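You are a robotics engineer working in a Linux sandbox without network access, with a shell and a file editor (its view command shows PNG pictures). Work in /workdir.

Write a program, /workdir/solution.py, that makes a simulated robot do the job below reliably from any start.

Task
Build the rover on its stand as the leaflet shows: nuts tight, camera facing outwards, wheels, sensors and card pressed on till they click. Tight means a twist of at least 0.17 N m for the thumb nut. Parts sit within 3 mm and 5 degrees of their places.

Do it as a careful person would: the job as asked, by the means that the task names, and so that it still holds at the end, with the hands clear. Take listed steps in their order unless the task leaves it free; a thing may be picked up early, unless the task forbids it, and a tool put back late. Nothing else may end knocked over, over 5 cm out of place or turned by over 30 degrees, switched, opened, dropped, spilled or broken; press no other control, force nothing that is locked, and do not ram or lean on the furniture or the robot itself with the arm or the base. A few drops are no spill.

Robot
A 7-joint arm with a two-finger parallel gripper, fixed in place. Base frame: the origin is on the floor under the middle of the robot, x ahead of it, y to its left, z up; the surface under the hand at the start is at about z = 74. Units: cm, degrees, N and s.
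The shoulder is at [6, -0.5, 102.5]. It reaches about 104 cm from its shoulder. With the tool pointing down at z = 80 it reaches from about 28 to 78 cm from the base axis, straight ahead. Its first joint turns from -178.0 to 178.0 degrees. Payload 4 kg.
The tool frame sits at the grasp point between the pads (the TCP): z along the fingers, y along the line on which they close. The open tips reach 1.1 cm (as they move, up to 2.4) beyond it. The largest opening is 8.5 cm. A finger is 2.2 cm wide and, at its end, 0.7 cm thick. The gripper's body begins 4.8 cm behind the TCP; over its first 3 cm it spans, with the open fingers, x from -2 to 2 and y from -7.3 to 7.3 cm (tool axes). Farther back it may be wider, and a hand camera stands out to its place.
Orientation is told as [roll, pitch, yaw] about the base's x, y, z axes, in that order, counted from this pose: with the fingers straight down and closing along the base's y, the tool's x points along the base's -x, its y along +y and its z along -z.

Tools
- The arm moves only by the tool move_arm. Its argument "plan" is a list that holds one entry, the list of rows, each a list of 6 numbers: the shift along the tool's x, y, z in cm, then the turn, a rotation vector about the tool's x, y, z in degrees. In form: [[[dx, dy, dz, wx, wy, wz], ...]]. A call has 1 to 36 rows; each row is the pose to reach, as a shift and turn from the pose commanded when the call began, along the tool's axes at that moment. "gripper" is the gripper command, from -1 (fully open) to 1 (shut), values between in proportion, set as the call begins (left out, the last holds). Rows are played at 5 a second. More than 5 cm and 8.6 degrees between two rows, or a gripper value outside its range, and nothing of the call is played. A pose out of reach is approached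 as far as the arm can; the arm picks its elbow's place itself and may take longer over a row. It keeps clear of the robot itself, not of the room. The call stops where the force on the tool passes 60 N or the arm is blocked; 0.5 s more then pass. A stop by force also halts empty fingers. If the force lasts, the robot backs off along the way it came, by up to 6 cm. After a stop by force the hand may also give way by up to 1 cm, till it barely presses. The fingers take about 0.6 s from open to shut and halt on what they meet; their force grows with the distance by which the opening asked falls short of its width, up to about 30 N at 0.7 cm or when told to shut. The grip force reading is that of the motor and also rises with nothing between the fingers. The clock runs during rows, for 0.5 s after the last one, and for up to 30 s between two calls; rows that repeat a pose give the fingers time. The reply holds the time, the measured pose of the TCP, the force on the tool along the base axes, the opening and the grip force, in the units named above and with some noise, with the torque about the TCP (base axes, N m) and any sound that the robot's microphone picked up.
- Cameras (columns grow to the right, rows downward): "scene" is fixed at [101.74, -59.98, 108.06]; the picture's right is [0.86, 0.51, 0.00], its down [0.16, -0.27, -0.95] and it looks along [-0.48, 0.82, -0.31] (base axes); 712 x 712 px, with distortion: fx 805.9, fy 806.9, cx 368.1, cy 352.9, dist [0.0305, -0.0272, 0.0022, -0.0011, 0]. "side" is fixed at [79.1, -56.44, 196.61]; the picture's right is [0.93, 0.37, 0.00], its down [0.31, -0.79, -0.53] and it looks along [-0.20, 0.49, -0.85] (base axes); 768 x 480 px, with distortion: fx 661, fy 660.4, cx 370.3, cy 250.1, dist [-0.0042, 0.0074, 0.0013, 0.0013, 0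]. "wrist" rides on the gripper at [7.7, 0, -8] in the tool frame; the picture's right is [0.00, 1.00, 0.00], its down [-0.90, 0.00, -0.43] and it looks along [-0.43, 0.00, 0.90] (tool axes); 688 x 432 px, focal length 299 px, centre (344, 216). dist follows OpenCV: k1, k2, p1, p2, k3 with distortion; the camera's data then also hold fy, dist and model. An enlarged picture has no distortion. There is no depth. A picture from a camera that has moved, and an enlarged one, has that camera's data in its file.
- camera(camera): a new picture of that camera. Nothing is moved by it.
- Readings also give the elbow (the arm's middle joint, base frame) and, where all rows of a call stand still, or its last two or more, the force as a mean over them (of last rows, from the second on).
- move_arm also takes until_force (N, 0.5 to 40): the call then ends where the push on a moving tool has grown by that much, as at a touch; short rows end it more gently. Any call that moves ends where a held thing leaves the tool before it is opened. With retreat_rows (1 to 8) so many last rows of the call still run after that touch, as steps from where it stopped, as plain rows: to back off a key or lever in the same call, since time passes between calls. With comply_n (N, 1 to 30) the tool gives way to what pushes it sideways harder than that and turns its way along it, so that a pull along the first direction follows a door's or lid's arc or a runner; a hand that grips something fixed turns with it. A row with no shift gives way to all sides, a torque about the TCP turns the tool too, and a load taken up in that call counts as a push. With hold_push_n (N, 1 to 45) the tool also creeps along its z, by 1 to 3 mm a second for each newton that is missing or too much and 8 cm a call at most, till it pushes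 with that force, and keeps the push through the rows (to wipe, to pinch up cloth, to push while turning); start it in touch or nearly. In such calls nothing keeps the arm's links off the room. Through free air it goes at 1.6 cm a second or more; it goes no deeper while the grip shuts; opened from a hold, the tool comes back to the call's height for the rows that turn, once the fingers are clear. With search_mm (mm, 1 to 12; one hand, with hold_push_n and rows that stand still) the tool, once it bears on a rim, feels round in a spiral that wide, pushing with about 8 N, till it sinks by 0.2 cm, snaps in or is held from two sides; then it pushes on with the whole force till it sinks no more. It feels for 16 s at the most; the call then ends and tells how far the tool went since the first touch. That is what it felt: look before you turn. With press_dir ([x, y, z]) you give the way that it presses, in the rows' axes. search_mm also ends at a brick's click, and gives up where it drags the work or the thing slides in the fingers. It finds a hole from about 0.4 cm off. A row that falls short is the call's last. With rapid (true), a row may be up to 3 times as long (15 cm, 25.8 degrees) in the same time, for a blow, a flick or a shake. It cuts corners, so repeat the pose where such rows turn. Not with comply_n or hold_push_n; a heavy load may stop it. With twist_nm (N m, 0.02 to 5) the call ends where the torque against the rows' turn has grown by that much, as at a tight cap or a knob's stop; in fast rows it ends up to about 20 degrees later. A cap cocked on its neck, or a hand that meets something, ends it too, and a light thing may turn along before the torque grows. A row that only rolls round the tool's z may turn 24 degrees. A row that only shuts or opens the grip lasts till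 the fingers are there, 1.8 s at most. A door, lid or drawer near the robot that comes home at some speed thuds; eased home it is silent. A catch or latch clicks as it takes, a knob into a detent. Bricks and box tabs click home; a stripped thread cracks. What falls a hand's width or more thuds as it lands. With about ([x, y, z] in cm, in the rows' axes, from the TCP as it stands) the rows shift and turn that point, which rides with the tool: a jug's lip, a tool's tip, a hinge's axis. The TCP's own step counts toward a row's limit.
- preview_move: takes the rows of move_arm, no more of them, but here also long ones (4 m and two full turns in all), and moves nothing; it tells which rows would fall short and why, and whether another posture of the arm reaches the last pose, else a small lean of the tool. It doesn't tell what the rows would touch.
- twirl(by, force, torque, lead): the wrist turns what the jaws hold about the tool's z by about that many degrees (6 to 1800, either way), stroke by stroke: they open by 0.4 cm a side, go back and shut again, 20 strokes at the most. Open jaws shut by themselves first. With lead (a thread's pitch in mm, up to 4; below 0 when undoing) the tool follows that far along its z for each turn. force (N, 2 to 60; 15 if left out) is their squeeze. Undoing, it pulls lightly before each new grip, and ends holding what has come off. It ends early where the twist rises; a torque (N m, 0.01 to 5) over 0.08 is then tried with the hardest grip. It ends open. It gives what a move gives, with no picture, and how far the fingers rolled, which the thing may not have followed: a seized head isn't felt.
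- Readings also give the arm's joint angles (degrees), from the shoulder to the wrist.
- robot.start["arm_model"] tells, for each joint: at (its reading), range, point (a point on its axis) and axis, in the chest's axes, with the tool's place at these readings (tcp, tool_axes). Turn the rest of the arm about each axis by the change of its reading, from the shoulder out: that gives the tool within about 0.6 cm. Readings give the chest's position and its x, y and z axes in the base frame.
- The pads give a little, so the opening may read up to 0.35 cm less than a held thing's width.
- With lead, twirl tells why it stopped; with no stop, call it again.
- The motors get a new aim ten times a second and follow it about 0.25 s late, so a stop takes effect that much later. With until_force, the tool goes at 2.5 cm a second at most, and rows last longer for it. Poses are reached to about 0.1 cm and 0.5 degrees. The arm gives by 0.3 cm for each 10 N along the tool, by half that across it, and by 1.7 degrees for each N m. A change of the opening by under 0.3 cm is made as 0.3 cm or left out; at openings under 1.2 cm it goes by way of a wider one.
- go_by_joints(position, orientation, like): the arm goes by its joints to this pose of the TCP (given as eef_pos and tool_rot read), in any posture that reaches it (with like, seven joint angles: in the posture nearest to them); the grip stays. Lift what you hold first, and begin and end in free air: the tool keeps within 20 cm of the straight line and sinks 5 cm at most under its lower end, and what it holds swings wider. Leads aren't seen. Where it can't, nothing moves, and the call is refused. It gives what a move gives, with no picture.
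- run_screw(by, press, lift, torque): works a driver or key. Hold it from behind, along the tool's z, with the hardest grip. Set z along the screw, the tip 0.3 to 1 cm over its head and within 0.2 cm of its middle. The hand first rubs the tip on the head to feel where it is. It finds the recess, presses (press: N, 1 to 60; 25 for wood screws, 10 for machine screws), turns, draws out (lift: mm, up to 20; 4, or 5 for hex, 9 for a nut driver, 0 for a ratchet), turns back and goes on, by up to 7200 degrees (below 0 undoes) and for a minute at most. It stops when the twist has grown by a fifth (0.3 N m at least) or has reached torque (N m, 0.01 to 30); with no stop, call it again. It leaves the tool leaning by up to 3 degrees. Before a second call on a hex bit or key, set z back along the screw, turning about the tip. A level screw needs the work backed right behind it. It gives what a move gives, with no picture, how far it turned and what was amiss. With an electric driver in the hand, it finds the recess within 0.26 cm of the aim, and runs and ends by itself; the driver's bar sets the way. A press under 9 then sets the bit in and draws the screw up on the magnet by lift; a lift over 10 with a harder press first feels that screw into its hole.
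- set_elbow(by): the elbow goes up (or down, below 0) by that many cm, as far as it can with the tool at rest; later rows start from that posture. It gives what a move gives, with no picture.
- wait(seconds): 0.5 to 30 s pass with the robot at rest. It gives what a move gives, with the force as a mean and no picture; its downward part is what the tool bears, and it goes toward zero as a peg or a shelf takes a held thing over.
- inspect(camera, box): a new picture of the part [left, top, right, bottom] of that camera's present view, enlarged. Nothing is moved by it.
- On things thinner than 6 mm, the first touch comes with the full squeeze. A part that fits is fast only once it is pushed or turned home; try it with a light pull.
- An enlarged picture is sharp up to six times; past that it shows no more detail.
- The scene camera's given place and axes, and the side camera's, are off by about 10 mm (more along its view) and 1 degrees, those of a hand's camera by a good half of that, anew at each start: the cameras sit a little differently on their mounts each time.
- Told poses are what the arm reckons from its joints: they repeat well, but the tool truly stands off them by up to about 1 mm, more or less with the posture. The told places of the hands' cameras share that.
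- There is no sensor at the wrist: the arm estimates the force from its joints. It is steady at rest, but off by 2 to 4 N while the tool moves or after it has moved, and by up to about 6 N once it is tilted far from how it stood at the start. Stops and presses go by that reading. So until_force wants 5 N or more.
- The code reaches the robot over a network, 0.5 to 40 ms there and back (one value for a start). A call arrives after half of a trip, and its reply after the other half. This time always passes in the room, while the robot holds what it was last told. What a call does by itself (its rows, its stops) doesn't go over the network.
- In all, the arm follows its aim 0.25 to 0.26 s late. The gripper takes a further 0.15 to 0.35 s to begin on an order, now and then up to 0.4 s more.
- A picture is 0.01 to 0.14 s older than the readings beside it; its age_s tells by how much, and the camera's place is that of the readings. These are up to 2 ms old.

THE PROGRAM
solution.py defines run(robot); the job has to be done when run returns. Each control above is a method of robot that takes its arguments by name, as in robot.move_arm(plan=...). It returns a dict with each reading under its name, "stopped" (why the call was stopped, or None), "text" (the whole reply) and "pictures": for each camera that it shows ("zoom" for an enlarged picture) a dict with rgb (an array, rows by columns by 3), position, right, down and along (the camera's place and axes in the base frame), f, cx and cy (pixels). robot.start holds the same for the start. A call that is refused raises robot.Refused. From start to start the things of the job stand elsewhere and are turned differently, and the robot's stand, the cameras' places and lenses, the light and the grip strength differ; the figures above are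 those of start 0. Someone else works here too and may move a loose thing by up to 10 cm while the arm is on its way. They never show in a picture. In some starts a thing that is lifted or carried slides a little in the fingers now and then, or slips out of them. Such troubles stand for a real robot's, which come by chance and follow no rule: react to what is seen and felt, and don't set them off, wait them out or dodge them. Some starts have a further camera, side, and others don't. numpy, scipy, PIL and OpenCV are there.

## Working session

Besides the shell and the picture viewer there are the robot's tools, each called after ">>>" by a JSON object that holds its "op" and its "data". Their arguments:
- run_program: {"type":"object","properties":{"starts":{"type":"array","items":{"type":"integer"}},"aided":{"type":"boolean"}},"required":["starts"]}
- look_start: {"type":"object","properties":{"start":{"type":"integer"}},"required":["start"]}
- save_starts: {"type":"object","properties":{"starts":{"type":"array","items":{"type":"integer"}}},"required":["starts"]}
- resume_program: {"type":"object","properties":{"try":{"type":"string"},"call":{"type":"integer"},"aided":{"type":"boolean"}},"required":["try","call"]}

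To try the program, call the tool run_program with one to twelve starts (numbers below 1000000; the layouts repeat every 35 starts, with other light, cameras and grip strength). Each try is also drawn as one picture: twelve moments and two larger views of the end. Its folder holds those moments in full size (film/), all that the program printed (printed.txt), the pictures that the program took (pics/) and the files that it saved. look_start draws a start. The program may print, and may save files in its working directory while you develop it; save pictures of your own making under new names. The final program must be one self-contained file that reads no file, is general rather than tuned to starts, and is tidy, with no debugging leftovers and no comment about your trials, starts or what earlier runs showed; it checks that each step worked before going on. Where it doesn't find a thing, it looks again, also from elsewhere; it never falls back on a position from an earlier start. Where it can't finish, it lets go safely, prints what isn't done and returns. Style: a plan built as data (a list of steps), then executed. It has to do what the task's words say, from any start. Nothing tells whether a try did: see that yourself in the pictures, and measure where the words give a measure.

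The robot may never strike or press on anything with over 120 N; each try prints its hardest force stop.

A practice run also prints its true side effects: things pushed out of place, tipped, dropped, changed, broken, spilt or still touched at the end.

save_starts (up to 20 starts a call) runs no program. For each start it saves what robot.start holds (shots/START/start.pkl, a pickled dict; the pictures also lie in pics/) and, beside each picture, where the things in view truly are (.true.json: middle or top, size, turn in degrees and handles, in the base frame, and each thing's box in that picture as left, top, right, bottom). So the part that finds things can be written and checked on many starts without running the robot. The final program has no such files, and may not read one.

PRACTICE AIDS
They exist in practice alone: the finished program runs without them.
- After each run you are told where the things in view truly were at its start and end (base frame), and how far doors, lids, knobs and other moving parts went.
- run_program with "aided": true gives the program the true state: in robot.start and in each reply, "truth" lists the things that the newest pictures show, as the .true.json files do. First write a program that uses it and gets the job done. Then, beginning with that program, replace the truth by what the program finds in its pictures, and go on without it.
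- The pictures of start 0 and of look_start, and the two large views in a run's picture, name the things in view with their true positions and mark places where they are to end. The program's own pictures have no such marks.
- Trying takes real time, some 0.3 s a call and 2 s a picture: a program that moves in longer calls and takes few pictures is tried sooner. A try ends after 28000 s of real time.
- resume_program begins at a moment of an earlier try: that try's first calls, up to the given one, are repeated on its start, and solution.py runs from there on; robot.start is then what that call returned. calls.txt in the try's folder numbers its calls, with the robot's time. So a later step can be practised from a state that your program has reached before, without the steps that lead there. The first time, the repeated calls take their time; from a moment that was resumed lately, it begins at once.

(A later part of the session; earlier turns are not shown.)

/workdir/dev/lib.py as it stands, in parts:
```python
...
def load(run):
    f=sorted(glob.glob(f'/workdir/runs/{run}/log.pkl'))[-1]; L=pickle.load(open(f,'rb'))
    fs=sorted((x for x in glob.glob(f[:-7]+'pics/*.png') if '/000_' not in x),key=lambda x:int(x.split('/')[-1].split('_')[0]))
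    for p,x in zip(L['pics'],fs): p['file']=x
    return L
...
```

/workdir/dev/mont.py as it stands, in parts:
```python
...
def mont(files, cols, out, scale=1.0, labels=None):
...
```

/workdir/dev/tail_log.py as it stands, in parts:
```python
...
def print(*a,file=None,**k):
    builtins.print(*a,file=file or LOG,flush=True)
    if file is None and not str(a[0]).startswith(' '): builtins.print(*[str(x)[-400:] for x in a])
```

>>> {"op": "run_program", "data": {"starts": [190,182,2001,3007,4513,5120,6666,7352,8123,9004,10233,11871]}}

```text
start 190: the program ran to its end; ended at 1301 s after 732 calls; force stops 0; side effects: none; picture: runs/031_start190/film.png
truly, at the start (base frame, cm): rover chassis middle [41.2, 42.6, 77.2], turned -142.0 degrees; gear motor middle [53.1, 15.9, 75.1], turned -44.0 degrees; gear motor middle [59.8, 10.8, 75.1], turned -29.0 degrees; gear motor middle [66.2, 26.6, 75.1], turned -19.0 degrees; gear motor middle [61.9, 18.6, 75.1], turned -49.0 degrees; battery pack middle [42.9, 74.1, 75.1], turned 109.0 degrees; motor clamp middle [72.0, 45.9, 74.6], turned 95.0 degrees; deck spacer middle [90.2, 11.5, 74.9], turned -123.0 degrees; motor clamp middle [47.4, 59.0, 74.6], turned -116.0 degrees; deck spacer middle [52.2, 45.7, 74.9], turned -16.0 degrees; rover deck middle [24.5, 56.3, 74.8], turned 148.0 degrees; rover wheel middle [64.7, 36.8, 74.9], turned -104.0 degrees; rover wheel middle [75.9, 4.4, 74.9], turned 138.0 degrees; rover wheel middle [92.3, 29.7, 74.9], turned 74.0 degrees; rover wheel middle [71.9, 17.4, 74.9], turned -147.0 degrees; thumb nut middle [77.5, 40.2, 74.6], turned -84.0 degrees
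truly, at the end (base frame, cm): rover chassis middle [53.6, 36.7, 80.2], turned 135.0 degrees; gear motor middle [54.6, 43.0, 78.5], turned 12.0 degrees; gear motor middle [52.6, 30.3, 78.5], turned 40.0 degrees; gear motor middle [59.9, 37.7, 78.5], turned 6.0 degrees; gear motor middle [47.3, 35.6, 78.5], turned 46.0 degrees; battery pack middle [53.6, 36.7, 78.5], turned 135.0 degrees; motor clamp middle [57.2, 40.3, 79.8], turned -45.0 degrees; deck spacer middle [57.2, 40.3, 81.3], turned -19.0 degrees; motor clamp middle [49.9, 33.0, 79.8], turned 135.0 degrees; deck spacer middle [49.9, 33.0, 81.3], turned -86.0 degrees; rover deck middle [52.6, 35.6, 83.0], turned 135.0 degrees; rover wheel middle [61.8, 35.8, 78.5], turned -135.0 degrees; rover wheel middle [54.5, 28.4, 78.5], turned 45.0 degrees; rover wheel middle [45.4, 37.5, 78.5], turned -135.0 degrees; rover wheel middle [52.7, 44.9, 78.5], turned 46.0 degrees; thumb nut middle [49.9, 33.0, 83.2], turned -158.0 degrees
The rover is built.

start 182: the program ran to its end; ended at 840 s after 503 calls; force stops 0; side effects: none; picture: runs/031_start182/film.png
truly, at the start (base frame, cm): rover chassis middle [30.5, 55.9, 77.2], turned -68.0 degrees; gear motor middle [52.9, 36.3, 75.1], turned -63.0 degrees; gear motor middle [49.9, 19.2, 75.1], turned -27.0 degrees; gear motor middle [48.8, 27.6, 75.1], turned -42.0 degrees; gear motor middle [59.7, 27.0, 75.1], turned -30.0 degrees; battery pack middle [39.2, 70.0, 75.1], turned 96.0 degrees; motor clamp middle [63.7, 48.1, 74.6], turned 10.0 degrees; deck spacer middle [64.5, 36.1, 74.9], turned -171.0 degrees; motor clamp middle [39.1, 44.6, 74.6], turned -136.0 degrees; deck spacer middle [68.5, 9.3, 74.9], turned -20.0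 degrees; rover deck middle [16.2, 76.5, 74.8], turned 84.0 degrees; rover wheel middle [67.4, 23.6, 74.9], turned -123.0 degrees; rover wheel middle [60.1, 7.1, 74.9], turned 125.0 degrees; rover wheel middle [77.4, 36.3, 74.9], turned 81.0 degrees; rover wheel middle [76.9, 0.7, 74.9], turned 133.0 degrees; thumb nut middle [36.0, 32.1, 74.6], turned -177.0 degrees
truly, at the end (base frame, cm): rover chassis middle [46.5, 43.7, 80.2], turned -45.0 degrees; gear motor middle [47.6, 50.0, 78.5], turned 139.0 degrees; gear motor middle [40.2, 42.7, 78.5], turned 135.0 degrees; gear motor middle [45.5, 37.4, 78.5], turned -46.0 degrees; gear motor middle [52.9, 44.7, 78.5], turned -50.0 degrees; battery pack middle [46.6, 43.6, 78.5], turned 135.0 degrees; motor clamp middle [5.3, 68.0, 74.6], turned -180.0 degrees; deck spacer middle [42.9, 40.0, 79.9], turned -110.0 degrees; motor clamp middle [50.2, 47.4, 79.8], turned 135.0 degrees; deck spacer middle [68.5, 9.3, 74.9], turned -20.0 degrees; rover deck middle [16.2, 76.5, 74.8], turned 84.0 degrees; rover wheel middle [67.4, 23.6, 74.9], turned -123.0 degrees; rover wheel middle [60.1, 7.1, 74.9], turned 125.0 degrees; rover wheel middle [77.4, 36.3, 74.9], turned 81.0 degrees; rover wheel middle [76.9, 0.7, 74.9], turned 133.0 degrees; thumb nut middle [36.0, 32.1, 74.6], turned -177.0 degrees
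making room round the stand: the arm did not arrive: stopped in row 6: the held thing left the tool; the commanded pose is now the measured one
spacer over its post: the spacer does not sit in its place
spacer over its post: the spacer can't be gripped where it lies
spacer over its post: the spacer can't be gripped where it lies
spacer over its post: the spacer can't be gripped where it lies
spacer over its post: the spacer can't be gripped where it lies
spacer over its post: the spacer can't be gripped where it lies
spacer over its post: the spacer can't be gripped where it lies
spacer over its post: the spacer can't be gripped where it lies
The clamp may have left its place.
Not done: spacer over its post; spacer over its post; deck over the posts; thumb nut tight on its post; thumb nut tight on its post; camera in its socket, facing outwards; card in its slot; lidar in its socket; wheel on its shaft; wheel on its shaft; wheel on its shaft; wheel on its shaft

start 2001: the program ran to its end; ended at 1222 s after 668 calls; force stops 0; side effects: none; picture: runs/031_start2001/film.png
truly, at the start (base frame, cm): rover chassis middle [27.0, 27.8, 77.2], turned -176.0 degrees; gear motor middle [55.6, 8.7, 75.1], turned -66.0 degrees; gear motor middle [46.8, 0.6, 75.1], turned -41.0 degrees; gear motor middle [46.7, 7.2, 75.1], turned -53.0 degrees; gear motor middle [58.6, 15.4, 75.1], turned -63.0 degrees; battery pack middle [40.2, 56.3, 75.1], turned 179.0 degrees; motor clamp middle [63.1, 31.1, 74.6], turned 45.0 degrees; deck spacer middle [34.7, 15.1, 74.9], turned 113.0 degrees; motor clamp middle [56.1, 38.6, 74.6], turned 78.0 degrees; deck spacer middle [51.3, 14.4, 74.9], turned -112.0 degrees; rover deck middle [16.7, 57.5, 74.8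], turned -54.0 degrees; rover wheel middle [56.8, -4.6, 74.9], turned -29.0 degrees; rover wheel middle [76.2, -16.2, 74.9], turned 75.0 degrees; rover wheel middle [75.6, 21.5, 74.9], turned 79.0 degrees; rover wheel middle [72.4, -7.1, 74.9], turned 26.0 degrees; thumb nut middle [38.3, 42.5, 74.6], turned -112.0 degrees
truly, at the end (base frame, cm): rover chassis middle [43.0, 26.0, 80.2], turned 134.0 degrees; gear motor middle [44.1, 32.3, 78.5], turned 91.0 degrees; gear motor middle [49.4, 27.0, 78.5], turned 80.0 degrees; gear motor middle [41.9, 19.7, 78.5], turned 45.0 degrees; gear motor middle [36.7, 25.1, 78.5], turned 53.0 degrees; battery pack middle [43.1, 26.0, 78.5], turned 134.0 degrees; motor clamp middle [39.3, 22.4, 79.8], turned 134.0 degrees; deck spacer middle [46.7, 29.6, 81.3], turned 112.0 degrees; motor clamp middle [46.7, 29.6, 79.8], turned 134.0 degrees; deck spacer middle [39.3, 22.4, 81.2], turned -100.0 degrees; rover deck middle [44.0, 27.0, 83.0], turned -46.0 degrees; rover wheel middle [34.8, 27.0, 78.5], turned 44.0 degrees; rover wheel middle [42.2, 34.3, 78.5], turned -136.0 degrees; rover wheel middle [43.8, 17.8, 78.5], turned 44.0 degrees; rover wheel middle [51.2, 25.0, 78.5], turned 44.0 degrees; thumb nut middle [39.3, 22.4, 83.2], turned 154.0 degrees
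thumb nut tight on its post: the arm did not arrive: stopped in row 3: the held thing left the tool; the commanded pose is now the measured one
The rover is built.

start 3007: the program ran to its end; ended at 1269 s after 692 calls; force stops 0; side effects: none; picture: runs/031_start3007/film.png
truly, at the start (base frame, cm): rover chassis middle [18.5, 38.0, 77.2], turned -52.0 degrees; gear motor middle [30.1, 19.9, 75.1], turned -76.0 degrees; gear motor middle [43.5, 4.0, 75.1], turned -57.0 degrees; gear motor middle [43.7, 18.1, 75.1], turned -48.0 degrees; gear motor middle [44.1, 24.7, 75.1], turned -65.0 degrees; battery pack middle [4.3, 49.1, 75.1], turned 157.0 degrees; motor clamp middle [33.9, 47.1, 74.6], turned -32.0 degrees; deck spacer middle [52.2, 35.6, 74.9], turned -147.0 degrees; motor clamp middle [28.7, 65.4, 74.6], turned -5.0 degrees; deck spacer middle [54.3, 1.5, 74.9], turned 5.0 degrees; rover deck middle [10.6, 59.6, 74.8], turned -145.0 degrees; rover wheel middle [76.5, -3.7, 74.9], turned -169.0 degrees; rover wheel middle [57.8, 31.8, 74.9], turned 124.0 degrees; rover wheel middle [72.7, 28.0, 74.9], turned 116.0 degrees; rover wheel middle [37.8, 13.3, 74.9], turned -105.0 degrees; thumb nut middle [61.3, -2.3, 74.6], turned -88.0 degrees
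truly, at the end (base frame, cm): rover chassis middle [35.9, 33.1, 80.2], turned -46.0 degrees; gear motor middle [37.0, 39.4, 78.5], turned -138.0 degrees; gear motor middle [42.2, 34.0, 78.5], turned -130.0 degrees; gear motor middle [29.6, 32.1, 78.5], turned -96.0 degrees; gear motor middle [34.8, 26.8, 78.5], turned -92.0 degrees; battery pack middle [35.9, 33.1, 78.5], turned 134.0 degrees; motor clamp middle [32.2, 29.4, 79.8], turned -46.0 degrees; deck spacer middle [32.2, 29.4, 81.3], turned -158.0 degrees; motor clamp middle [39.6, 36.7, 79.8], turned 134.0 degrees; deck spacer middle [39.6, 36.7, 81.2], turned 51.0 degrees; rover deck middle [34.9, 32.1, 83.0], turned 135.0 degrees; rover wheel middle [35.1, 41.3, 78.5], turned 44.0 degrees; rover wheel middle [27.7, 34.0, 78.5], turned -136.0 degrees; rover wheel middle [44.1, 32.1, 78.5], turned 44.0 degrees; rover wheel middle [36.7, 24.8, 78.5], turned 44.0 degrees; thumb nut middle [32.2, 29.4, 83.2], turned -83.0 degrees
The rover is built.

start 4513: the program ran to its end; ended at 1338 s after 752 calls; force stops 0; side effects: none; picture: runs/031_start4513/film.png
truly, at the start (base frame, cm): rover chassis middle [35.6, 22.7, 77.2], turned 46.0 degrees; gear motor middle [54.9, 11.9, 75.1], turned -51.0 degrees; gear motor middle [56.5, -2.1, 75.1], turned -43.0 degrees; gear motor middle [52.4, 4.4, 75.1], turned -46.0 degrees; gear motor middle [59.3, 4.0, 75.1], turned -35.0 degrees; battery pack middle [43.2, 46.2, 75.1], turned 148.0 degrees; motor clamp middle [49.1, 33.4, 74.6], turned 73.0 degrees; deck spacer middle [40.4, 39.5, 74.9], turned -105.0 degrees; motor clamp middle [62.3, 32.9, 74.6], turned 139.0 degrees; deck spacer middle [71.3, 5.0, 74.9], turned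 -117.0 degrees; rover deck middle [37.5, 61.6, 74.8], turned 111.0 degrees; rover wheel middle [94.0, 16.1, 74.9], turned 54.0 degrees; rover wheel middle [76.5, -16.6, 74.9], turned -10.0 degrees; rover wheel middle [82.4, 19.6, 74.9], turned 41.0 degrees; rover wheel middle [86.1, -5.7, 74.9], turned -3.0 degrees; thumb nut middle [44.1, 12.0, 74.6], turned -111.0 degrees
truly, at the end (base frame, cm): rover chassis middle [53.6, 22.5, 80.2], turned 135.0 degrees; gear motor middle [52.5, 16.2, 78.5], turned -95.0 degrees; gear motor middle [47.2, 21.5, 78.5], turned -102.0 degrees; gear motor middle [54.5, 28.8, 78.5], turned -137.0 degrees; gear motor middle [59.9, 23.5, 78.5], turned -130.0 degrees; battery pack middle [53.5, 22.5, 78.5], turned 135.0 degrees; motor clamp middle [49.9, 18.9, 79.8], turned -45.0 degrees; deck spacer middle [49.9, 18.9, 81.3], turned -135.0 degrees; motor clamp middle [57.2, 26.2, 79.8], turned 135.0 degrees; deck spacer middle [57.2, 26.2, 81.2], turned -122.0 degrees; rover deck middle [52.6, 21.6, 83.0], turned 135.0 degrees; rover wheel middle [61.8, 21.6, 78.5], turned 45.0 degrees; rover wheel middle [54.4, 14.3, 78.5], turned 44.0 degrees; rover wheel middle [52.6, 30.7, 78.5], turned -135.0 degrees; rover wheel middle [45.3, 23.4, 78.5], turned 40.0 degrees; thumb nut middle [49.9, 18.8, 83.2], turned -13.0 degrees
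clamp over its post: the arm did not arrive: stopped in row 20: the held thing left the tool; the commanded pose is now the measured one
deck over the posts: the arm did not arrive: stopped in row 12: the held thing left the tool; the commanded pose is now the measured one
The rover is built.

start 5120: the program ran to its end; ended at 1419 s after 769 calls; force stops 0; side effects: none; picture: runs/031_start5120/film.png
truly, at the start (base frame, cm): rover chassis middle [34.9, 33.4, 77.2], turned -136.0 degrees; gear motor middle [55.3, 10.0, 75.1], turned -30.0 degrees; gear motor middle [59.1, 2.8, 75.1], turned -54.0 degrees; gear motor middle [59.1, 12.7, 75.1], turned -45.0 degrees; gear motor middle [63.9, 6.1, 75.1], turned -22.0 degrees; battery pack middle [40.5, 42.2, 75.1], turned 116.0 degrees; motor clamp middle [50.9, 59.8, 74.6], turned 106.0 degrees; deck spacer middle [71.7, 21.6, 74.9], turned -28.0 degrees; motor clamp middle [46.4, 48.5, 74.6], turned -31.0 degrees; deck spacer middle [52.5, 6.2, 74.9], turned 133.0 degrees; rover deck middle [20.1, 52.7, 74.8], turned -105.0 degrees; rover wheel middle [77.3, 5.5, 74.9], turned -71.0 degrees; rover wheel middle [72.0, -8.9, 74.9], turned 173.0 degrees; rover wheel middle [66.4, 34.2, 74.9], turned 15.0 degrees; rover wheel middle [65.7, 15.9, 74.9], turned 37.0 degrees; thumb nut middle [60.1, 26.7, 74.6], turned 61.0 degrees
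truly, at the end (base frame, cm): rover chassis middle [53.6, 29.6, 80.2], turned 134.0 degrees; gear motor middle [52.5, 23.3, 78.5], turned 40.0 degrees; gear motor middle [60.0, 30.5, 78.5], turned -1.0 degrees; gear motor middle [47.3, 28.6, 78.5], turned 46.0 degrees; gear motor middle [54.7, 35.9, 78.5], turned 7.0 degrees; battery pack middle [53.6, 29.6, 78.5], turned 134.0 degrees; motor clamp middle [57.3, 33.2, 79.8], turned -45.0 degrees; deck spacer middle [57.3, 33.2, 81.3], turned 0.0 degrees; motor clamp middle [49.9, 25.9, 79.8], turned -46.0 degrees; deck spacer middle [49.9, 25.9, 81.2], turned 146.0 degrees; rover deck middle [52.6, 28.6, 82.9], turned 135.0 degrees; rover wheel middle [45.4, 30.6, 78.5], turned 44.0 degrees; rover wheel middle [61.8, 28.6, 78.5], turned -136.0 degrees; rover wheel middle [52.8, 37.8, 78.5], turned 44.0 degrees; rover wheel middle [54.4, 21.3, 78.5], turned 44.0 degrees; thumb nut middle [49.9, 25.9, 83.2], turned 48.0 degrees
motor in its pocket: the motor is not where it was
The rover is built.

start 6666: the program ran to its end; ended at 1279 s after 724 calls; force stops 0; side effects: none; picture: runs/031_start6666/film.png
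truly, at the start (base frame, cm): rover chassis middle [23.4, 35.7, 77.2], turned 134.0 degrees; gear motor middle [40.8, 9.7, 75.1], turned -71.0 degrees; gear motor middle [48.8, -0.6, 75.1], turned -7.0 degrees; gear motor middle [44.3, 17.6, 75.1], turned -21.0 degrees; gear motor middle [53.3, 14.0, 75.1], turned -54.0 degrees; battery pack middle [7.2, 39.0, 75.1], turned -47.0 degrees; motor clamp middle [28.9, 23.6, 74.6], turned 73.0 degrees; deck spacer middle [67.3, -6.5, 74.9], turned -15.0 degrees; motor clamp middle [31.1, 49.5, 74.6], turned 27.0 degrees; deck spacer middle [36.2, 29.3, 74.9], turned -95.0 degrees; rover deck middle [12.8, 52.3, 74.8], turned 13.0 degrees; rover wheel middle [56.9, 19.6, 74.9], turned -53.0 degrees; rover wheel middle [82.9, -5.1, 74.9], turned 38.0 degrees; rover wheel middle [73.1, 19.4, 74.9], turned 85.0 degrees; rover wheel middle [58.1, -7.1, 74.9], turned 34.0 degrees; thumb nut middle [42.6, 39.8, 74.6], turned 0.0 degrees
truly, at the end (base frame, cm): rover chassis middle [43.0, 26.0, 80.2], turned 135.0 degrees; gear motor middle [42.0, 19.7, 78.5], turned 39.0 degrees; gear motor middle [49.3, 27.1, 78.5], turned 2.0 degrees; gear motor middle [44.0, 32.3, 78.5], turned 11.0 degrees; gear motor middle [36.7, 25.0, 78.5], turned 50.0 degrees; battery pack middle [43.0, 26.0, 78.5], turned -45.0 degrees; motor clamp middle [46.7, 29.7, 79.8], turned -45.0 degrees; deck spacer middle [46.6, 29.7, 81.3], turned 26.0 degrees; motor clamp middle [39.4, 22.3, 79.8], turned -45.0 degrees; deck spacer middle [39.4, 22.3, 81.2], turned 86.0 degrees; rover deck middle [44.0, 27.0, 83.0], turned -44.0 degrees; rover wheel middle [43.9, 17.8, 78.5], turned -134.0 degrees; rover wheel middle [42.1, 34.2, 78.5], turned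 -135.0 degrees; rover wheel middle [34.8, 26.9, 78.5], turned -135.0 degrees; rover wheel middle [51.2, 25.2, 78.5], turned 45.0 degrees; thumb nut middle [39.3, 22.3, 83.2], turned -146.0 degrees
deck over the posts: the deck is not where it was
The rover is built.

start 7352: the program ran to its end; ended at 1344 s after 736 calls; force stops 0; side effects: none; picture: runs/031_start7352/film.png
truly, at the start (base frame, cm): rover chassis middle [38.2, 35.9, 77.2], turned -107.0 degrees; gear motor middle [54.4, 7.0, 75.1], turned -67.0 degrees; gear motor middle [63.1, 0.5, 75.1], turned -66.0 degrees; gear motor middle [62.4, 19.6, 75.1], turned -41.0 degrees; gear motor middle [62.1, 9.4, 75.1], turned -45.0 degrees; battery pack middle [21.0, 60.9, 75.1], turned -15.0 degrees; motor clamp middle [52.0, 51.7, 74.6], turned 151.0 degrees; deck spacer middle [73.1, 21.5, 74.9], turned 97.0 degrees; motor clamp middle [58.0, 40.7, 74.6], turned 6.0 degrees; deck spacer middle [78.8, 4.3, 74.9], turned -13.0 degrees; rover deck middle [32.6, 56.4, 74.8], turned -37.0 degrees; rover wheel middle [47.5, 13.4, 74.9], turned -106.0 degrees; rover wheel middle [78.1, -9.7, 74.9], turned -113.0 degrees; rover wheel middle [87.6, 0.8, 74.9], turned -157.0 degrees; rover wheel middle [86.3, 22.7, 74.9], turned -47.0 degrees; thumb nut middle [67.0, 24.8, 74.6], turned 96.0 degrees
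truly, at the end (base frame, cm): rover chassis middle [53.6, 29.6, 80.2], turned -45.0 degrees; gear motor middle [59.9, 30.6, 78.5], turned 81.0 degrees; gear motor middle [52.5, 23.3, 78.5], turned 42.0 degrees; gear motor middle [54.7, 35.9, 78.5], turned 91.0 degrees; gear motor middle [47.3, 28.6, 78.5], turned 50.0 degrees; battery pack middle [53.7, 29.6, 78.5], turned -45.0 degrees; motor clamp middle [57.3, 33.2, 79.8], turned 135.0 degrees; deck spacer middle [57.3, 33.2, 81.3], turned 37.0 degrees; motor clamp middle [49.9, 25.9, 79.8], turned -45.0 degrees; deck spacer middle [49.9, 25.9, 81.2], turned 46.0 degrees; rover deck middle [54.6, 30.5, 83.0], turned -45.0 degrees; rover wheel middle [52.8, 37.8, 78.5], turned -135.0 degrees; rover wheel middle [54.4, 21.4, 78.5], turned -135.0 degrees; rover wheel middle [45.4, 30.5, 78.5], turned 45.0 degrees; rover wheel middle [61.8, 28.7, 78.5], turned -136.0 degrees; thumb nut middle [49.9, 25.9, 83.2], turned -84.0 degrees
making room round the stand: the arm did not arrive: stopped in row 1: the held thing left the tool; the commanded pose is now the measured one
clamp over its post: the arm did not arrive: stopped in row 3: the held thing left the tool; the commanded pose is now the measured one
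The rover is built.

start 8123: the program ran to its end; ended at 1231 s after 686 calls; force stops 0; side effects: none; picture: runs/031_start8123/film.png
truly, at the start (base frame, cm): rover chassis middle [43.6, 39.2, 77.2], turned 16.0 degrees; gear motor middle [61.8, 18.6, 75.1], turned -26.0 degrees; gear motor middle [56.7, 3.2, 75.1], turned -34.0 degrees; gear motor middle [69.6, 21.4, 75.1], turned -29.0 degrees; gear motor middle [63.9, 6.4, 75.1], turned -53.0 degrees; battery pack middle [25.9, 65.0, 75.1], turned -142.0 degrees; motor clamp middle [54.1, 54.0, 74.6], turned 163.0 degrees; deck spacer middle [83.0, 6.6, 74.9], turned 60.0 degrees; motor clamp middle [67.7, 30.3, 74.6], turned -137.0 degrees; deck spacer middle [83.9, -12.4, 74.9], turned 132.0 degrees; rover deck middle [36.6, 59.8, 74.8], turned -39.0 degrees; rover wheel middle [78.7, -0.6, 74.9], turned 172.0 degrees; rover wheel middle [73.4, 11.2, 74.9], turned -126.0 degrees; rover wheel middle [90.3, 5.7, 74.9], turned 129.0 degrees; rover wheel middle [82.4, 29.3, 74.9], turned -130.0 degrees; thumb nut middle [53.2, 13.1, 74.6], turned -172.0 degrees
truly, at the end (base frame, cm): rover chassis middle [53.6, 29.6, 80.2], turned -46.0 degrees; gear motor middle [52.5, 23.3, 78.5], turned -172.0 degrees; gear motor middle [60.0, 30.5, 78.5], turned -134.0 degrees; gear motor middle [47.3, 28.6, 78.5], turned 171.0 degrees; gear motor middle [54.7, 35.9, 78.5], turned -140.0 degrees; battery pack middle [53.6, 29.5, 78.5], turned 135.0 degrees; motor clamp middle [49.9, 25.9, 79.8], turned 135.0 degrees; deck spacer middle [49.9, 25.9, 81.3], turned -59.0 degrees; motor clamp middle [57.3, 33.2, 79.8], turned 134.0 degrees; deck spacer middle [57.3, 33.2, 81.2],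 turned 135.0 degrees; rover deck middle [54.6, 30.6, 82.9], turned -45.0 degrees; rover wheel middle [61.8, 28.6, 78.5], turned -136.0 degrees; rover wheel middle [45.4, 30.5, 78.5], turned 44.0 degrees; rover wheel middle [52.8, 37.8, 78.5], turned -135.0 degrees; rover wheel middle [54.4, 21.4, 78.5], turned -135.0 degrees; thumb nut middle [57.3, 33.2, 83.2], turned 128.0 degrees
The rover is built.

start 9004: the program ran to its end; ended at 1337 s after 759 calls; force stops 0; side effects: none; picture: runs/031_start9004/film.png
truly, at the start (base frame, cm): rover chassis middle [44.1, 46.2, 77.2], turned -49.0 degrees; gear motor middle [51.4, 10.4, 75.1], turned -24.0 degrees; gear motor middle [55.7, 4.1, 75.1], turned -42.0 degrees; gear motor middle [61.2, 16.5, 75.1], turned -42.0 degrees; gear motor middle [54.6, 15.1, 75.1], turned -31.0 degrees; battery pack middle [15.0, 43.6, 75.1], turned 134.0 degrees; motor clamp middle [46.8, 21.4, 74.6], turned -151.0 degrees; deck spacer middle [60.8, 39.8, 74.9], turned 122.0 degrees; motor clamp middle [57.0, 27.2, 74.6], turned 164.0 degrees; deck spacer middle [66.3, 42.4, 74.9], turned -154.0 degrees; rover deck middle [19.7, 58.8, 74.8], turned -133.0 degrees; rover wheel middle [69.5, 10.4, 74.9], turned -30.0 degrees; rover wheel middle [89.3, 3.8, 74.9], turned 89.0 degrees; rover wheel middle [65.7, 0.1, 74.9], turned -29.0 degrees; rover wheel middle [67.8, 23.2, 74.9], turned -81.0 degrees; thumb nut middle [29.7, 40.4, 74.6], turned 1.0 degrees
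truly, at the end (base frame, cm): rover chassis middle [50.1, 33.1, 80.2], turned -45.0 degrees; gear motor middle [43.7, 32.0, 78.5], turned 50.0 degrees; gear motor middle [51.1, 39.4, 78.5], turned 94.0 degrees; gear motor middle [56.4, 34.1, 78.5], turned 83.0 degrees; gear motor middle [49.0, 26.8, 78.5], turned 42.0 degrees; battery pack middle [50.1, 33.1, 78.5], turned 135.0 degrees; motor clamp middle [53.7, 36.7, 79.8], turned 135.0 degrees; deck spacer middle [53.7, 36.7, 81.3], turned 123.0 degrees; motor clamp middle [46.4, 29.4, 79.8], turned 135.0 degrees; deck spacer middle [46.4, 29.4, 81.2], turned -127.0 degrees; rover deck middle [49.1, 32.0, 82.9], turned 135.0 degrees; rover wheel middle [41.8, 33.9, 78.5], turned 45.0 degrees; rover wheel middle [49.2, 41.3, 78.5], turned -135.0 degrees; rover wheel middle [58.3, 32.2, 78.5], turned -136.0 degrees; rover wheel middle [50.9, 24.9, 78.5], turned -135.0 degrees; thumb nut middle [46.4, 29.4, 83.2], turned 153.0 degrees
The rover is built.

start 10233: the program ran to its end; ended at 1484 s after 832 calls; force stops 0; side effects: none; picture: runs/031_start10233/film.png
truly, at the start (base frame, cm): rover chassis middle [31.4, 32.0, 77.2], turned 41.0 degrees; gear motor middle [43.6, 9.5, 75.1], turned -25.0 degrees; gear motor middle [51.1, -2.8, 75.1], turned -66.0 degrees; gear motor middle [53.2, 17.3, 75.1], turned -54.0 degrees; gear motor middle [54.6, 2.7, 75.1], turned -44.0 degrees; battery pack middle [10.2, 36.2, 75.1], turned 124.0 degrees; motor clamp middle [43.1, 53.1, 74.6], turned -89.0 degrees; deck spacer middle [46.1, 31.0, 74.9], turned -93.0 degrees; motor clamp middle [57.4, 35.9, 74.6], turned 120.0 degrees; deck spacer middle [34.0, 16.0, 74.9], turned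 73.0 degrees; rover deck middle [21.6, 48.9, 74.8], turned -64.0 degrees; rover wheel middle [66.9, -9.1, 74.9], turned 15.0 degrees; rover wheel middle [63.3, -18.0, 74.9], turned -124.0 degrees; rover wheel middle [83.7, -15.7, 74.9], turned 113.0 degrees; rover wheel middle [89.7, -1.4, 74.9], turned -160.0 degrees; thumb nut middle [60.4, 18.7, 74.6], turned -33.0 degrees
truly, at the end (base frame, cm): rover chassis middle [46.5, 22.5, 80.2], turned -45.0 degrees; gear motor middle [47.5, 28.8, 78.5], turned 90.0 degrees; gear motor middle [40.2, 21.5, 78.5], turned 50.0 degrees; gear motor middle [52.8, 23.5, 78.5], turned 86.0 degrees; gear motor middle [45.5, 16.1, 78.5], turned 43.0 degrees; battery pack middle [46.5, 22.4, 78.5], turned 135.0 degrees; motor clamp middle [50.2, 26.1, 79.8], turned 136.0 degrees; deck spacer middle [50.2, 26.1, 81.3], turned -31.0 degrees; motor clamp middle [42.9, 18.8, 79.8], turned -44.0 degrees; deck spacer middle [42.9, 18.8, 81.2], turned 69.0 degrees; rover deck middle [47.5, 23.4, 83.0], turned -45.0 degrees; rover wheel middle [47.4, 14.2, 78.5], turned 45.0 degrees; rover wheel middle [38.3, 23.4, 78.5], turned 45.0 degrees; rover wheel middle [45.6, 30.7, 78.5], turned -135.0 degrees; rover wheel middle [54.7, 21.6, 78.5], turned 44.0 degrees; thumb nut middle [42.8, 18.8, 83.2], turned 137.0 degrees
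camera in its socket, facing outwards: the camera sits badly in the fingers
camera in its socket, facing outwards: the camera sits badly in the fingers
The rover is built.

start 11871: the program ran to its end; ended at 780 s after 499 calls; force stops 0; side effects: rv nut0 on the floor; picture: runs/031_start11871/film.png
truly, at the start (base frame, cm): rover chassis middle [27.0, 27.8, 77.2], turned -176.0 degrees; gear motor middle [55.6, 8.7, 75.1], turned -66.0 degrees; gear motor middle [46.8, 0.6, 75.1], turned -41.0 degrees; gear motor middle [46.7, 7.2, 75.1], turned -53.0 degrees; gear motor middle [58.6, 15.4, 75.1], turned -63.0 degrees; battery pack middle [40.2, 56.3, 75.1], turned 179.0 degrees; motor clamp middle [63.1, 31.1, 74.6], turned 45.0 degrees; deck spacer middle [34.7, 15.1, 74.9], turned 113.0 degrees; motor clamp middle [56.1, 38.6, 74.6], turned 78.0 degrees; deck spacer middle [51.3, 14.4, 74.9], turned -112.0 degrees; rover deck middle [16.7, 57.5, 74.8], turned -54.0 degrees; rover wheel middle [56.8, -4.6, 74.9], turned -29.0 degrees; rover wheel middle [76.2, -16.2, 74.9], turned 75.0 degrees; rover wheel middle [75.6, 21.5, 74.9], turned 79.0 degrees; rover wheel middle [72.4, -7.1, 74.9], turned 26.0 degrees; thumb nut middle [38.3, 42.5, 74.6], turned -112.0 degrees
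truly, at the end (base frame, cm): rover chassis middle [43.0, 26.0, 80.2], turned 135.0 degrees; gear motor middle [44.0, 32.3, 78.5], turned 144.0 degrees; gear motor middle [49.3, 27.0, 78.5], turned -54.0 degrees; gear motor middle [42.0, 19.7, 78.5], turned -40.0 degrees; gear motor middle [36.7, 25.0, 78.5], turned 130.0 degrees; battery pack middle [43.0, 26.1, 78.5], turned 135.0 degrees; motor clamp middle [39.3, 22.4, 79.8], turned 135.0 degrees; deck spacer middle [46.7, 29.7, 81.3], turned 114.0 degrees; motor clamp middle [46.6, 29.7, 79.8], turned 135.0 degrees; deck spacer middle [39.3, 22.3, 81.3], turned -98.0 degrees; rover deck middle [43.9, 27.0, 83.0], turned -45.0 degrees; rover wheel middle [56.8, -4.6, 74.9], turned -29.0 degrees; rover wheel middle [76.2, -16.2, 74.9], turned 75.0 degrees; rover wheel middle [75.6, 21.5, 74.9], turned 79.0 degrees; rover wheel middle [72.4, -7.1, 74.9], turned 26.0 degrees; thumb nut middle [87.8, 49.4, 0.6], turned 36.0 degrees
thumb nut tight on its post: the arm did not arrive: stopped in row 2: the held thing left the tool; the commanded pose is now the measured one
thumb nut tight on its post: the arm falls short
thumb nut tight on its post: the arm falls short
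thumb nut tight on its post: the arm falls short
thumb nut tight on its post: the arm falls short
thumb nut tight on its post: the arm falls short
thumb nut tight on its post: the arm falls short
thumb nut tight on its post: the arm falls short
thumb nut tight on its post: the arm falls short
Not done: thumb nut tight on its post; thumb nut tight on its post; camera in its socket, facing outwards; card in its slot; lidar in its socket; wheel on its shaft; wheel on its shaft; wheel on its shaft; wheel on its shaft
```

View /workdir/runs/031_start182/film.png

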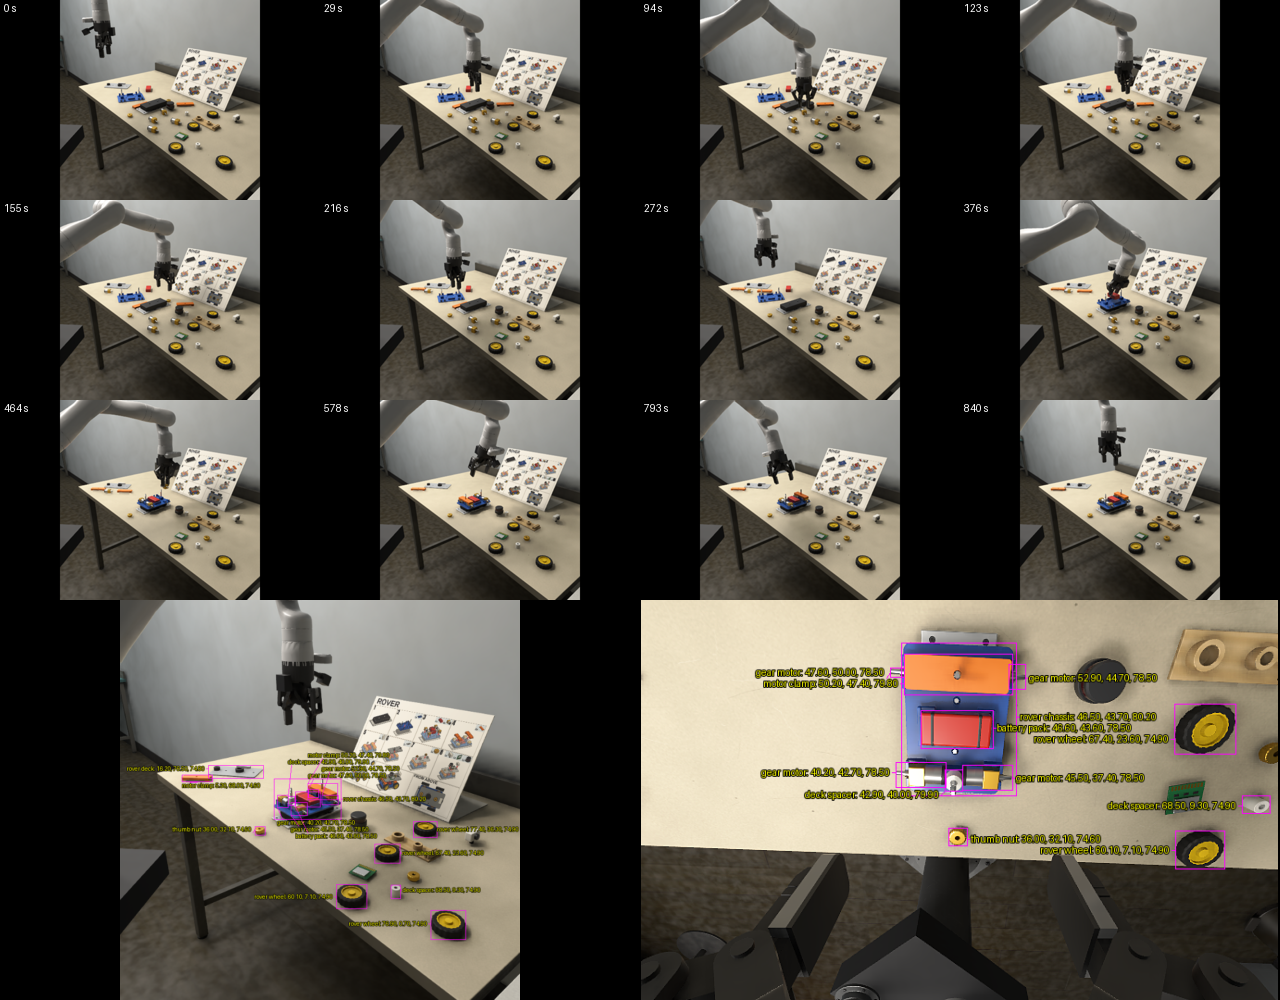

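View /workdir/runs/031_start11871/film.png

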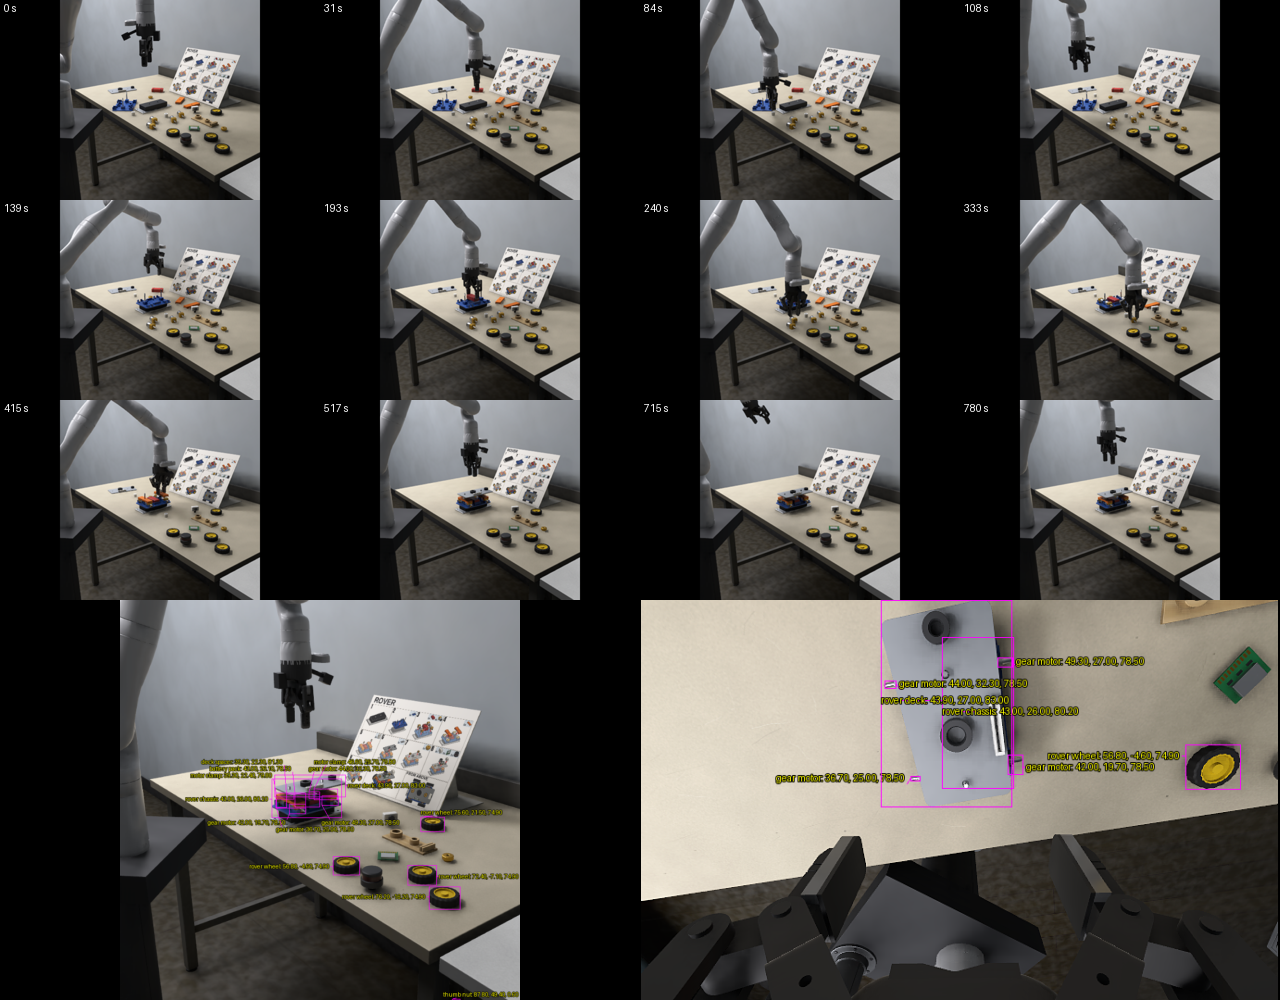

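```bash
cd /workdir; ls runs/031_start182 | head; ls runs/031_start182/pics | wc -l; head -c 1500 runs/031_start182/calls.txt; cat dev/mv.sh
```

```text
calls.txt
film
film.png
pics
printed.txt
solution.py
318
1 0.1 s camera
2 6.6 s go_by_joints
3 7.8 s move_arm
4 7.8 s camera
5 13.3 s move_arm
6 13.3 s inspect
7 17.1 s move_arm
8 17.1 s inspect
9 20.0 s move_arm
10 20.1 s inspect
11 24.2 s move_arm
12 24.2 s inspect
13 29.4 s move_arm
14 33.2 s move_arm
15 33.2 s inspect
16 36.0 s move_arm
17 36.0 s inspect
18 42.0 s move_arm
19 42.0 s inspect
20 44.4 s move_arm
21 44.4 s inspect
22 46.2 s move_arm
23 46.2 s inspect
24 48.6 s move_arm
25 48.6 s inspect
26 51.0 s move_arm
27 51.1 s inspect
28 52.8 s move_arm
29 52.9 s inspect
30 55.4 s move_arm
31 55.4 s inspect
32 88.0 s move_arm
33 89.1 s move_arm
34 89.2 s camera
35 89.4 s inspect
36 91.5 s move_arm
37 94.4 s move_arm
38 94.5 s inspect
39 95.6 s move_arm
40 97.4 s move_arm
41 98.9 s move_arm
42 100.0 s move_arm
43 101.5 s move_arm
44 106.1 s move_arm
45 107.4 s move_arm
46 109.2 s move_arm
47 109.2 s inspect
48 110.6 s move_arm
49 112.0 s move_arm
50 113.5 s move_arm
51 115.1 s move_arm
52 117.8 s move_arm
53 122.5 s move_arm
54 124.2 s move_arm
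55 124.3 s camera
56 124.5 s inspect
57 126.9 s move_arm
58 129.6 s move_arm
59 129.7 s inspect
60 130.9 s move_arm
61 133.6 s move_arm
62 135.2 s move_arm
63 136.3 s move_arm
64 138.2 s move_arm
65 139.7 s move_arm
66 141.2 s move_arm
67 144.3 s move_arm
68 147.2 s move_arm
69 149.0 s move_arm
70 149.0 s camera
71 154.3 s move_arm
72 155.4 s move_arm
73 155.4 s camera
74 155.6 s inspect
75 158.2 s move_arm
76 159.5 s move_arm
77 159.6 s inspect
78 160.6 s move_arm
79 162.2 s move_arm
80#!/bin/bash
# mv.sh RUN FROM TO  (clock range)
awk -v a=$2 -v b=$3 '$1>=a && $1<=b' /workdir/runs/$1/moves.txt | sed "s/move_arm //; s/  */ /g; s/'//g; s/ {}\$//; s/the force on the tool changed by as much as was asked; the commanded pose now lies on the rows line, as far along as the tool got/FORCE/" | if [ -z "$4" ]; then sed 's/ j \[[^]]*\]//'; else cat; fi | cut -c1-330
```

```bash
cd /workdir && ls runs/031_start182/pics | head -6; cat runs/031_start182/pics/$(ls runs/031_start182/pics | grep json | sed -n 30p); echo; python - <<'E'
import json,glob,numpy as np
t={int(l.split()[0]):l.split()[1] for l in open('runs/031_start182/calls.txt') if l.split()[0].isdigit()}
pc=[l.split() for l in open('runs/031_start182/calls.txt') if 'camera' in l or 'inspect' in l]
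fs=sorted(glob.glob('runs/031_start182/pics/*.json'))
print(len(pc),len(fs))
for f in fs:
    d=json.load(open(f))
    print(f.split('/')[-1], np.round(d.get('position',[0]),1), end=' | ')
E
```

```text
000_scene.json
000_scene.png
000_side.json
000_side.png
000_wrist.json
000_wrist.png
{"position": [77.2, 16.26, 88.62], "right": [0.2645, -0.9644, -0.0013], "down": [-0.9474, -0.2601, 0.1869], "along": [-0.1806, -0.0483, -0.9824], "f": 1286.9, "cx": 395.6, "cy": -67.8, "age_s": 0.029}
156 159
000_scene.json [ 62.3 -56.  122.5] | 000_side.json [  73.7 -104.3  190.7] | 000_wrist.json [ 16.5  38.9 112.1] | 001_wrist.json [ 16.5  38.9 112.1] | 005_wrist.json [ 37.9  29.  129. ] | 008_zoom.json [50.2 48.7 93.9] | 010_zoom.json [50.6 39.9 94. ] | 013_zoom.json [59.6 31.8 89.1] | 015_zoom.json [42.8 38.9 94. ] | 019_zoom.json [41.5 48.2 93.9] | 022_zoom.json [32.6 56.4 89. ] | 025_zoom.json [ 56.3  31.  120. ] | 027_zoom.json [ 65.1   0.6 120. ] | 029_zoom.json [ 54.1   5.6 118.1] | 032_zoom.json [ 39.2  35.2 118.1] | 034_zoom.json [  8.7  48.5 118.1] | 036_zoom.json [  3.2  59.  120. ] | 039_zoom.json [ 34.  52. 120.] | 043_wrist.json [56.3 38.9 94.1] | 044_zoom.json [56.3 38.9 94.1] | 048_zoom.json [49.3 43.1 88.1] | 059_zoom.json [ 6.4 63.4 87.6] | 069_wrist.json [59.  44.8 94.9] | 070_zoom.json [59.  44.8 94.9] | 074_zoom.json [62.2 38.  89.7] | 087_wrist.json [ 68.1  37.3 102.2] | 091_wrist.json [56.7 55.1 92.2] | 092_zoom.json [56.7 55.1 92.2] | 095_zoom.json [57.7 55.5 89.1] | 106_zoom.json [77.2 16.3 88.6] | 114_wrist.json [63.2 47.6 96.4] | 115_zoom.json [63.2 47.6 96.3] | 118_zoom.json [68.5 48.9 89.1] | 129_zoom.json [ 0.2 67.9 88.7] | 137_wrist.json [42.  48.6 95.8] | 138_zoom.json [42.  48.6 95.8] | 142_zoom.json [42.  47.4 87.1] | 151_zoom.json [28.  65.6 87.2] |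 159_wrist.json [ 32.9  61.4 103. ] | 160_zoom.json [ 32.9  61.4 103. ] | 161_zoom.json [ 32.9  61.4 103. ] | 164_wrist.json [ 33.1  61.9 105.3] | 165_zoom.json [ 33.1  61.9 105.3] | 167_zoom.json [ 44.6  49.6 101. ] | 170_zoom.json [ 33.8  63.5 104.5] | 172_zoom.json [ 16.2  62.  101.2] | 176_wrist.json [ 32.8  61.4 103. ] | 177_zoom.json [ 32.8  61.4 103. ] | 180_zoom.json [37.5 58.7 91.1] | 189_zoom.json [51.9 49.  89. ] | 190_zoom.json [51.9 49.  89.1] | 196_zoom.json [ 51.8  49.  100.6] | 200_wrist.json [38.6 69.2 95.8] | 201_zoom.json [38.6 69.2 95.8] | 205_zoom.json [38.9 71.9 91. ] | 216_zoom.json [45.1 45.2 94.5] | 217_zoom.json [45.1 45.2 94.5] | 253_zoom.json [45.  44.9 94.5] | 254_zoom.json [45.  44.9 94.5] | 261_zoom.json [45.3 44.6 97.6] | 264_wrist.json [52.6 29.7 94.1] | 265_zoom.json [52.6 29.7 94.1] | 268_zoom.json [54.5 22.2 88. ] | 276_zoom.json [50.8 31.6 91.6] | 277_zoom.json [50.8 31.6 91.6] | 283_zoom.json [50.8 31.7 93.9] | 287_wrist.json [54.  20.8 94. ] | 288_zoom.json [54.  20.8 94. ] | 291_zoom.json [56.6 15.4 88. ] | 300_zoom.json [34.7 48.  91.7] | 301_zoom.json [34.7 48.  91.7] | 308_zoom.json [34.7 48.2 93.9] | 312_wrist.json [63.7 28.7 94.1] | 313_zoom.json [63.7 28.7 94.1] | 316_zoom.json [66.3 23.  88.1] | 324_zoom.json [58.2 39.1 91.8] | 325_zoom.json [58.2 39.1 91.8] | 331_zoom.json [58.2 39.1 93.8] | 335_wrist.json [14.5 67.9 94.2] | 336_zoom.json [14.5 67.9 94.2] | 339_zoom.json [21.7 63.3 88.2] | 347_zoom.json [42.  55.4 91.8] | 348_zoom.json [42.1 55.4 91.8] | 354_zoom.json [42.  55.4 94. ] | 357_wrist.json [25.3 70.3 95.9] | 358_zoom.json [25.3 70.3 95.9] | 362_zoom.json [31.8 65.7 87.3] | 370_zoom.json [37.3 45.4 95.2] | 371_zoom.json [37.3 45.4 95.2] | 379_zoom.json [37.2 45.4 95.9] | 383_wrist.json [25.3 70.4 95.8] | 384_zoom.json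 [25.3 70.4 95.8] | 387_wrist.json [ 26.5  72.  102.8] | 389_zoom.json [38.  55.8 97.8] | 391_zoom.json [ 25.   67.  103.5] | 393_zoom.json [ 8.1 64.4 97.8] | 396_wrist.json [ 41.1  39.5 103.9] | 400_zoom.json [57.8 33.  99.6] | 402_zoom.json [ 52.2  49.8 103.2] | 404_zoom.json [35.  54.1 99.7] | 407_wrist.json [ 46.2  43.6 101.1] | 408_zoom.json [ 46.2  43.6 101.1] | 410_zoom.json [52.4 31.  98.5] | 413_zoom.json [ 47.6  45.2 101.5] | 415_zoom.json [33.1 48.8 98.4] | 418_zoom.json [37.4 45.5 92.4] | 426_zoom.json [55.5 41.8 95.2] | 427_zoom.json [55.5 41.7 95.2] | 435_zoom.json [55.5 41.8 96. ] | 438_wrist.json [67.8 38.1 92.2] | 439_zoom.json [67.8 38.1 92.2] | 443_zoom.json [72.  35.9 87.6] | 451_zoom.json [48.2 45.3 95.8] | 452_zoom.json [48.2 45.3 95.8] | 460_zoom.json [48.1 45.2 95.4] | 462_zoom.json [40.5 47.1 95.2] | 464_zoom.json [50.  38.2 95.3] | 467_wrist.json [45.6 43.  98.7] | 468_zoom.json [45.6 42.9 98.7] | 470_zoom.json [50.8 32.5 95.4] | 472_zoom.json [46.8 44.2 97.8] | 474_zoom.json [34.8 47.3 95.4] | 477_wrist.json [45.5 42.9 97.4] | 478_zoom.json [45.5 42.9 97.4] | 480_zoom.json [50.8 32.5 95.4] | 483_zoom.json [46.8 44.3 97.9] | 485_zoom.json [34.8 47.3 95.4] | 488_wrist.json [45.5 42.9 97.3] | 489_zoom.json [45.5 42.9 97.3] | 491_zoom.json [50.7 32.5 95.4] | 493_zoom.json [46.8 44.2 97.9] | 495_zoom.json [34.8 47.3 95.4] | 498_wrist.json [45.5 42.9 97.4] | 499_zoom.json [45.5 42.9 97.4] | 501_zoom.json [50.8 32.5 95.4] | 504_zoom.json [46.8 44.2 97.9] | 506_zoom.json [34.8 47.2 95.4] | 509_wrist.json [45.6 42.9 97.3] | 510_zoom.json [45.6 42.9 97.3] | 512_zoom.json [50.8 32.5 95.4] | 514_zoom.json [46.8 44.3 98. ] | 516_zoom.json [34.8 47.2 95.4] | 519_wrist.json [45.5 43.  97.4] | 520_zoom.json [45.5 43.  97.4] | 522_zoom.json [50.8 32.4 95.3] | 524_zoom.json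 [46.9 44.3 97.9] | 527_zoom.json [34.8 47.3 95.4] | 530_wrist.json [45.6 42.9 97.4] | 531_zoom.json [45.6 42.9 97.4] | 533_zoom.json [50.8 32.6 95.3] | 535_zoom.json [46.8 44.2 98. ] | 537_zoom.json [34.8 47.2 95.5] | 540_wrist.json [45.6 43.  97.3] | 541_zoom.json [45.6 43.  97.3] | 543_zoom.json [50.8 32.5 95.3] | 545_zoom.json [46.8 44.3 97.9] | 547_zoom.json [34.8 47.3 95.4] | 551_wrist.json [ 50.4  47.8 107.8] | 552_zoom.json [ 50.4  47.8 107.8] | 
```

```bash
cd /workdir && cat > dev/pm.py <<'E'
import sys,glob
sys.path.insert(0,'dev')
from mont import mont
run=sys.argv[1]; cols=int(sys.argv[2]); scale=float(sys.argv[3]); ids=sys.argv[4:]
fs=[glob.glob(f'runs/{run}/pics/{int(i):03d}_*.png')[-1] for i in ids]
mont(fs,cols,'/tmp/a.png',scale,ids)
E
cat dev/mont.py; python dev/pm.py 031_start182 4 0.5 357 358 362 370 371 379 383 384 387 396 402 407 408 413 418 426
```

```text
import sys, cv2, numpy as np
def mont(files, cols, out, scale=1.0, labels=None):
    ims=[cv2.imread(f) if isinstance(f,str) else f for f in files]
    ims=[cv2.resize(i,None,fx=scale,fy=scale,interpolation=cv2.INTER_AREA if scale<1 else cv2.INTER_CUBIC) for i in ims]
    h=max(i.shape[0] for i in ims); w=max(i.shape[1] for i in ims)
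    rows=(len(ims)+cols-1)//cols
    M=np.zeros((rows*h,cols*w,3),np.uint8)
    for k,i in enumerate(ims):
        r,c=divmod(k,cols); M[r*h:r*h+i.shape[0],c*w:c*w+i.shape[1]]=i
        lab=labels[k] if labels else (files[k][-28:] if isinstance(files[k],str) else str(k))
        cv2.putText(M,str(lab),(c*w+3,r*h+14),0,0.45,(0,255,255),1)
    cv2.imwrite(out,M)
if __name__=='__main__':
    mont(sys.argv[4:],int(sys.argv[1]),sys.argv[2],float(sys.argv[3]))
```

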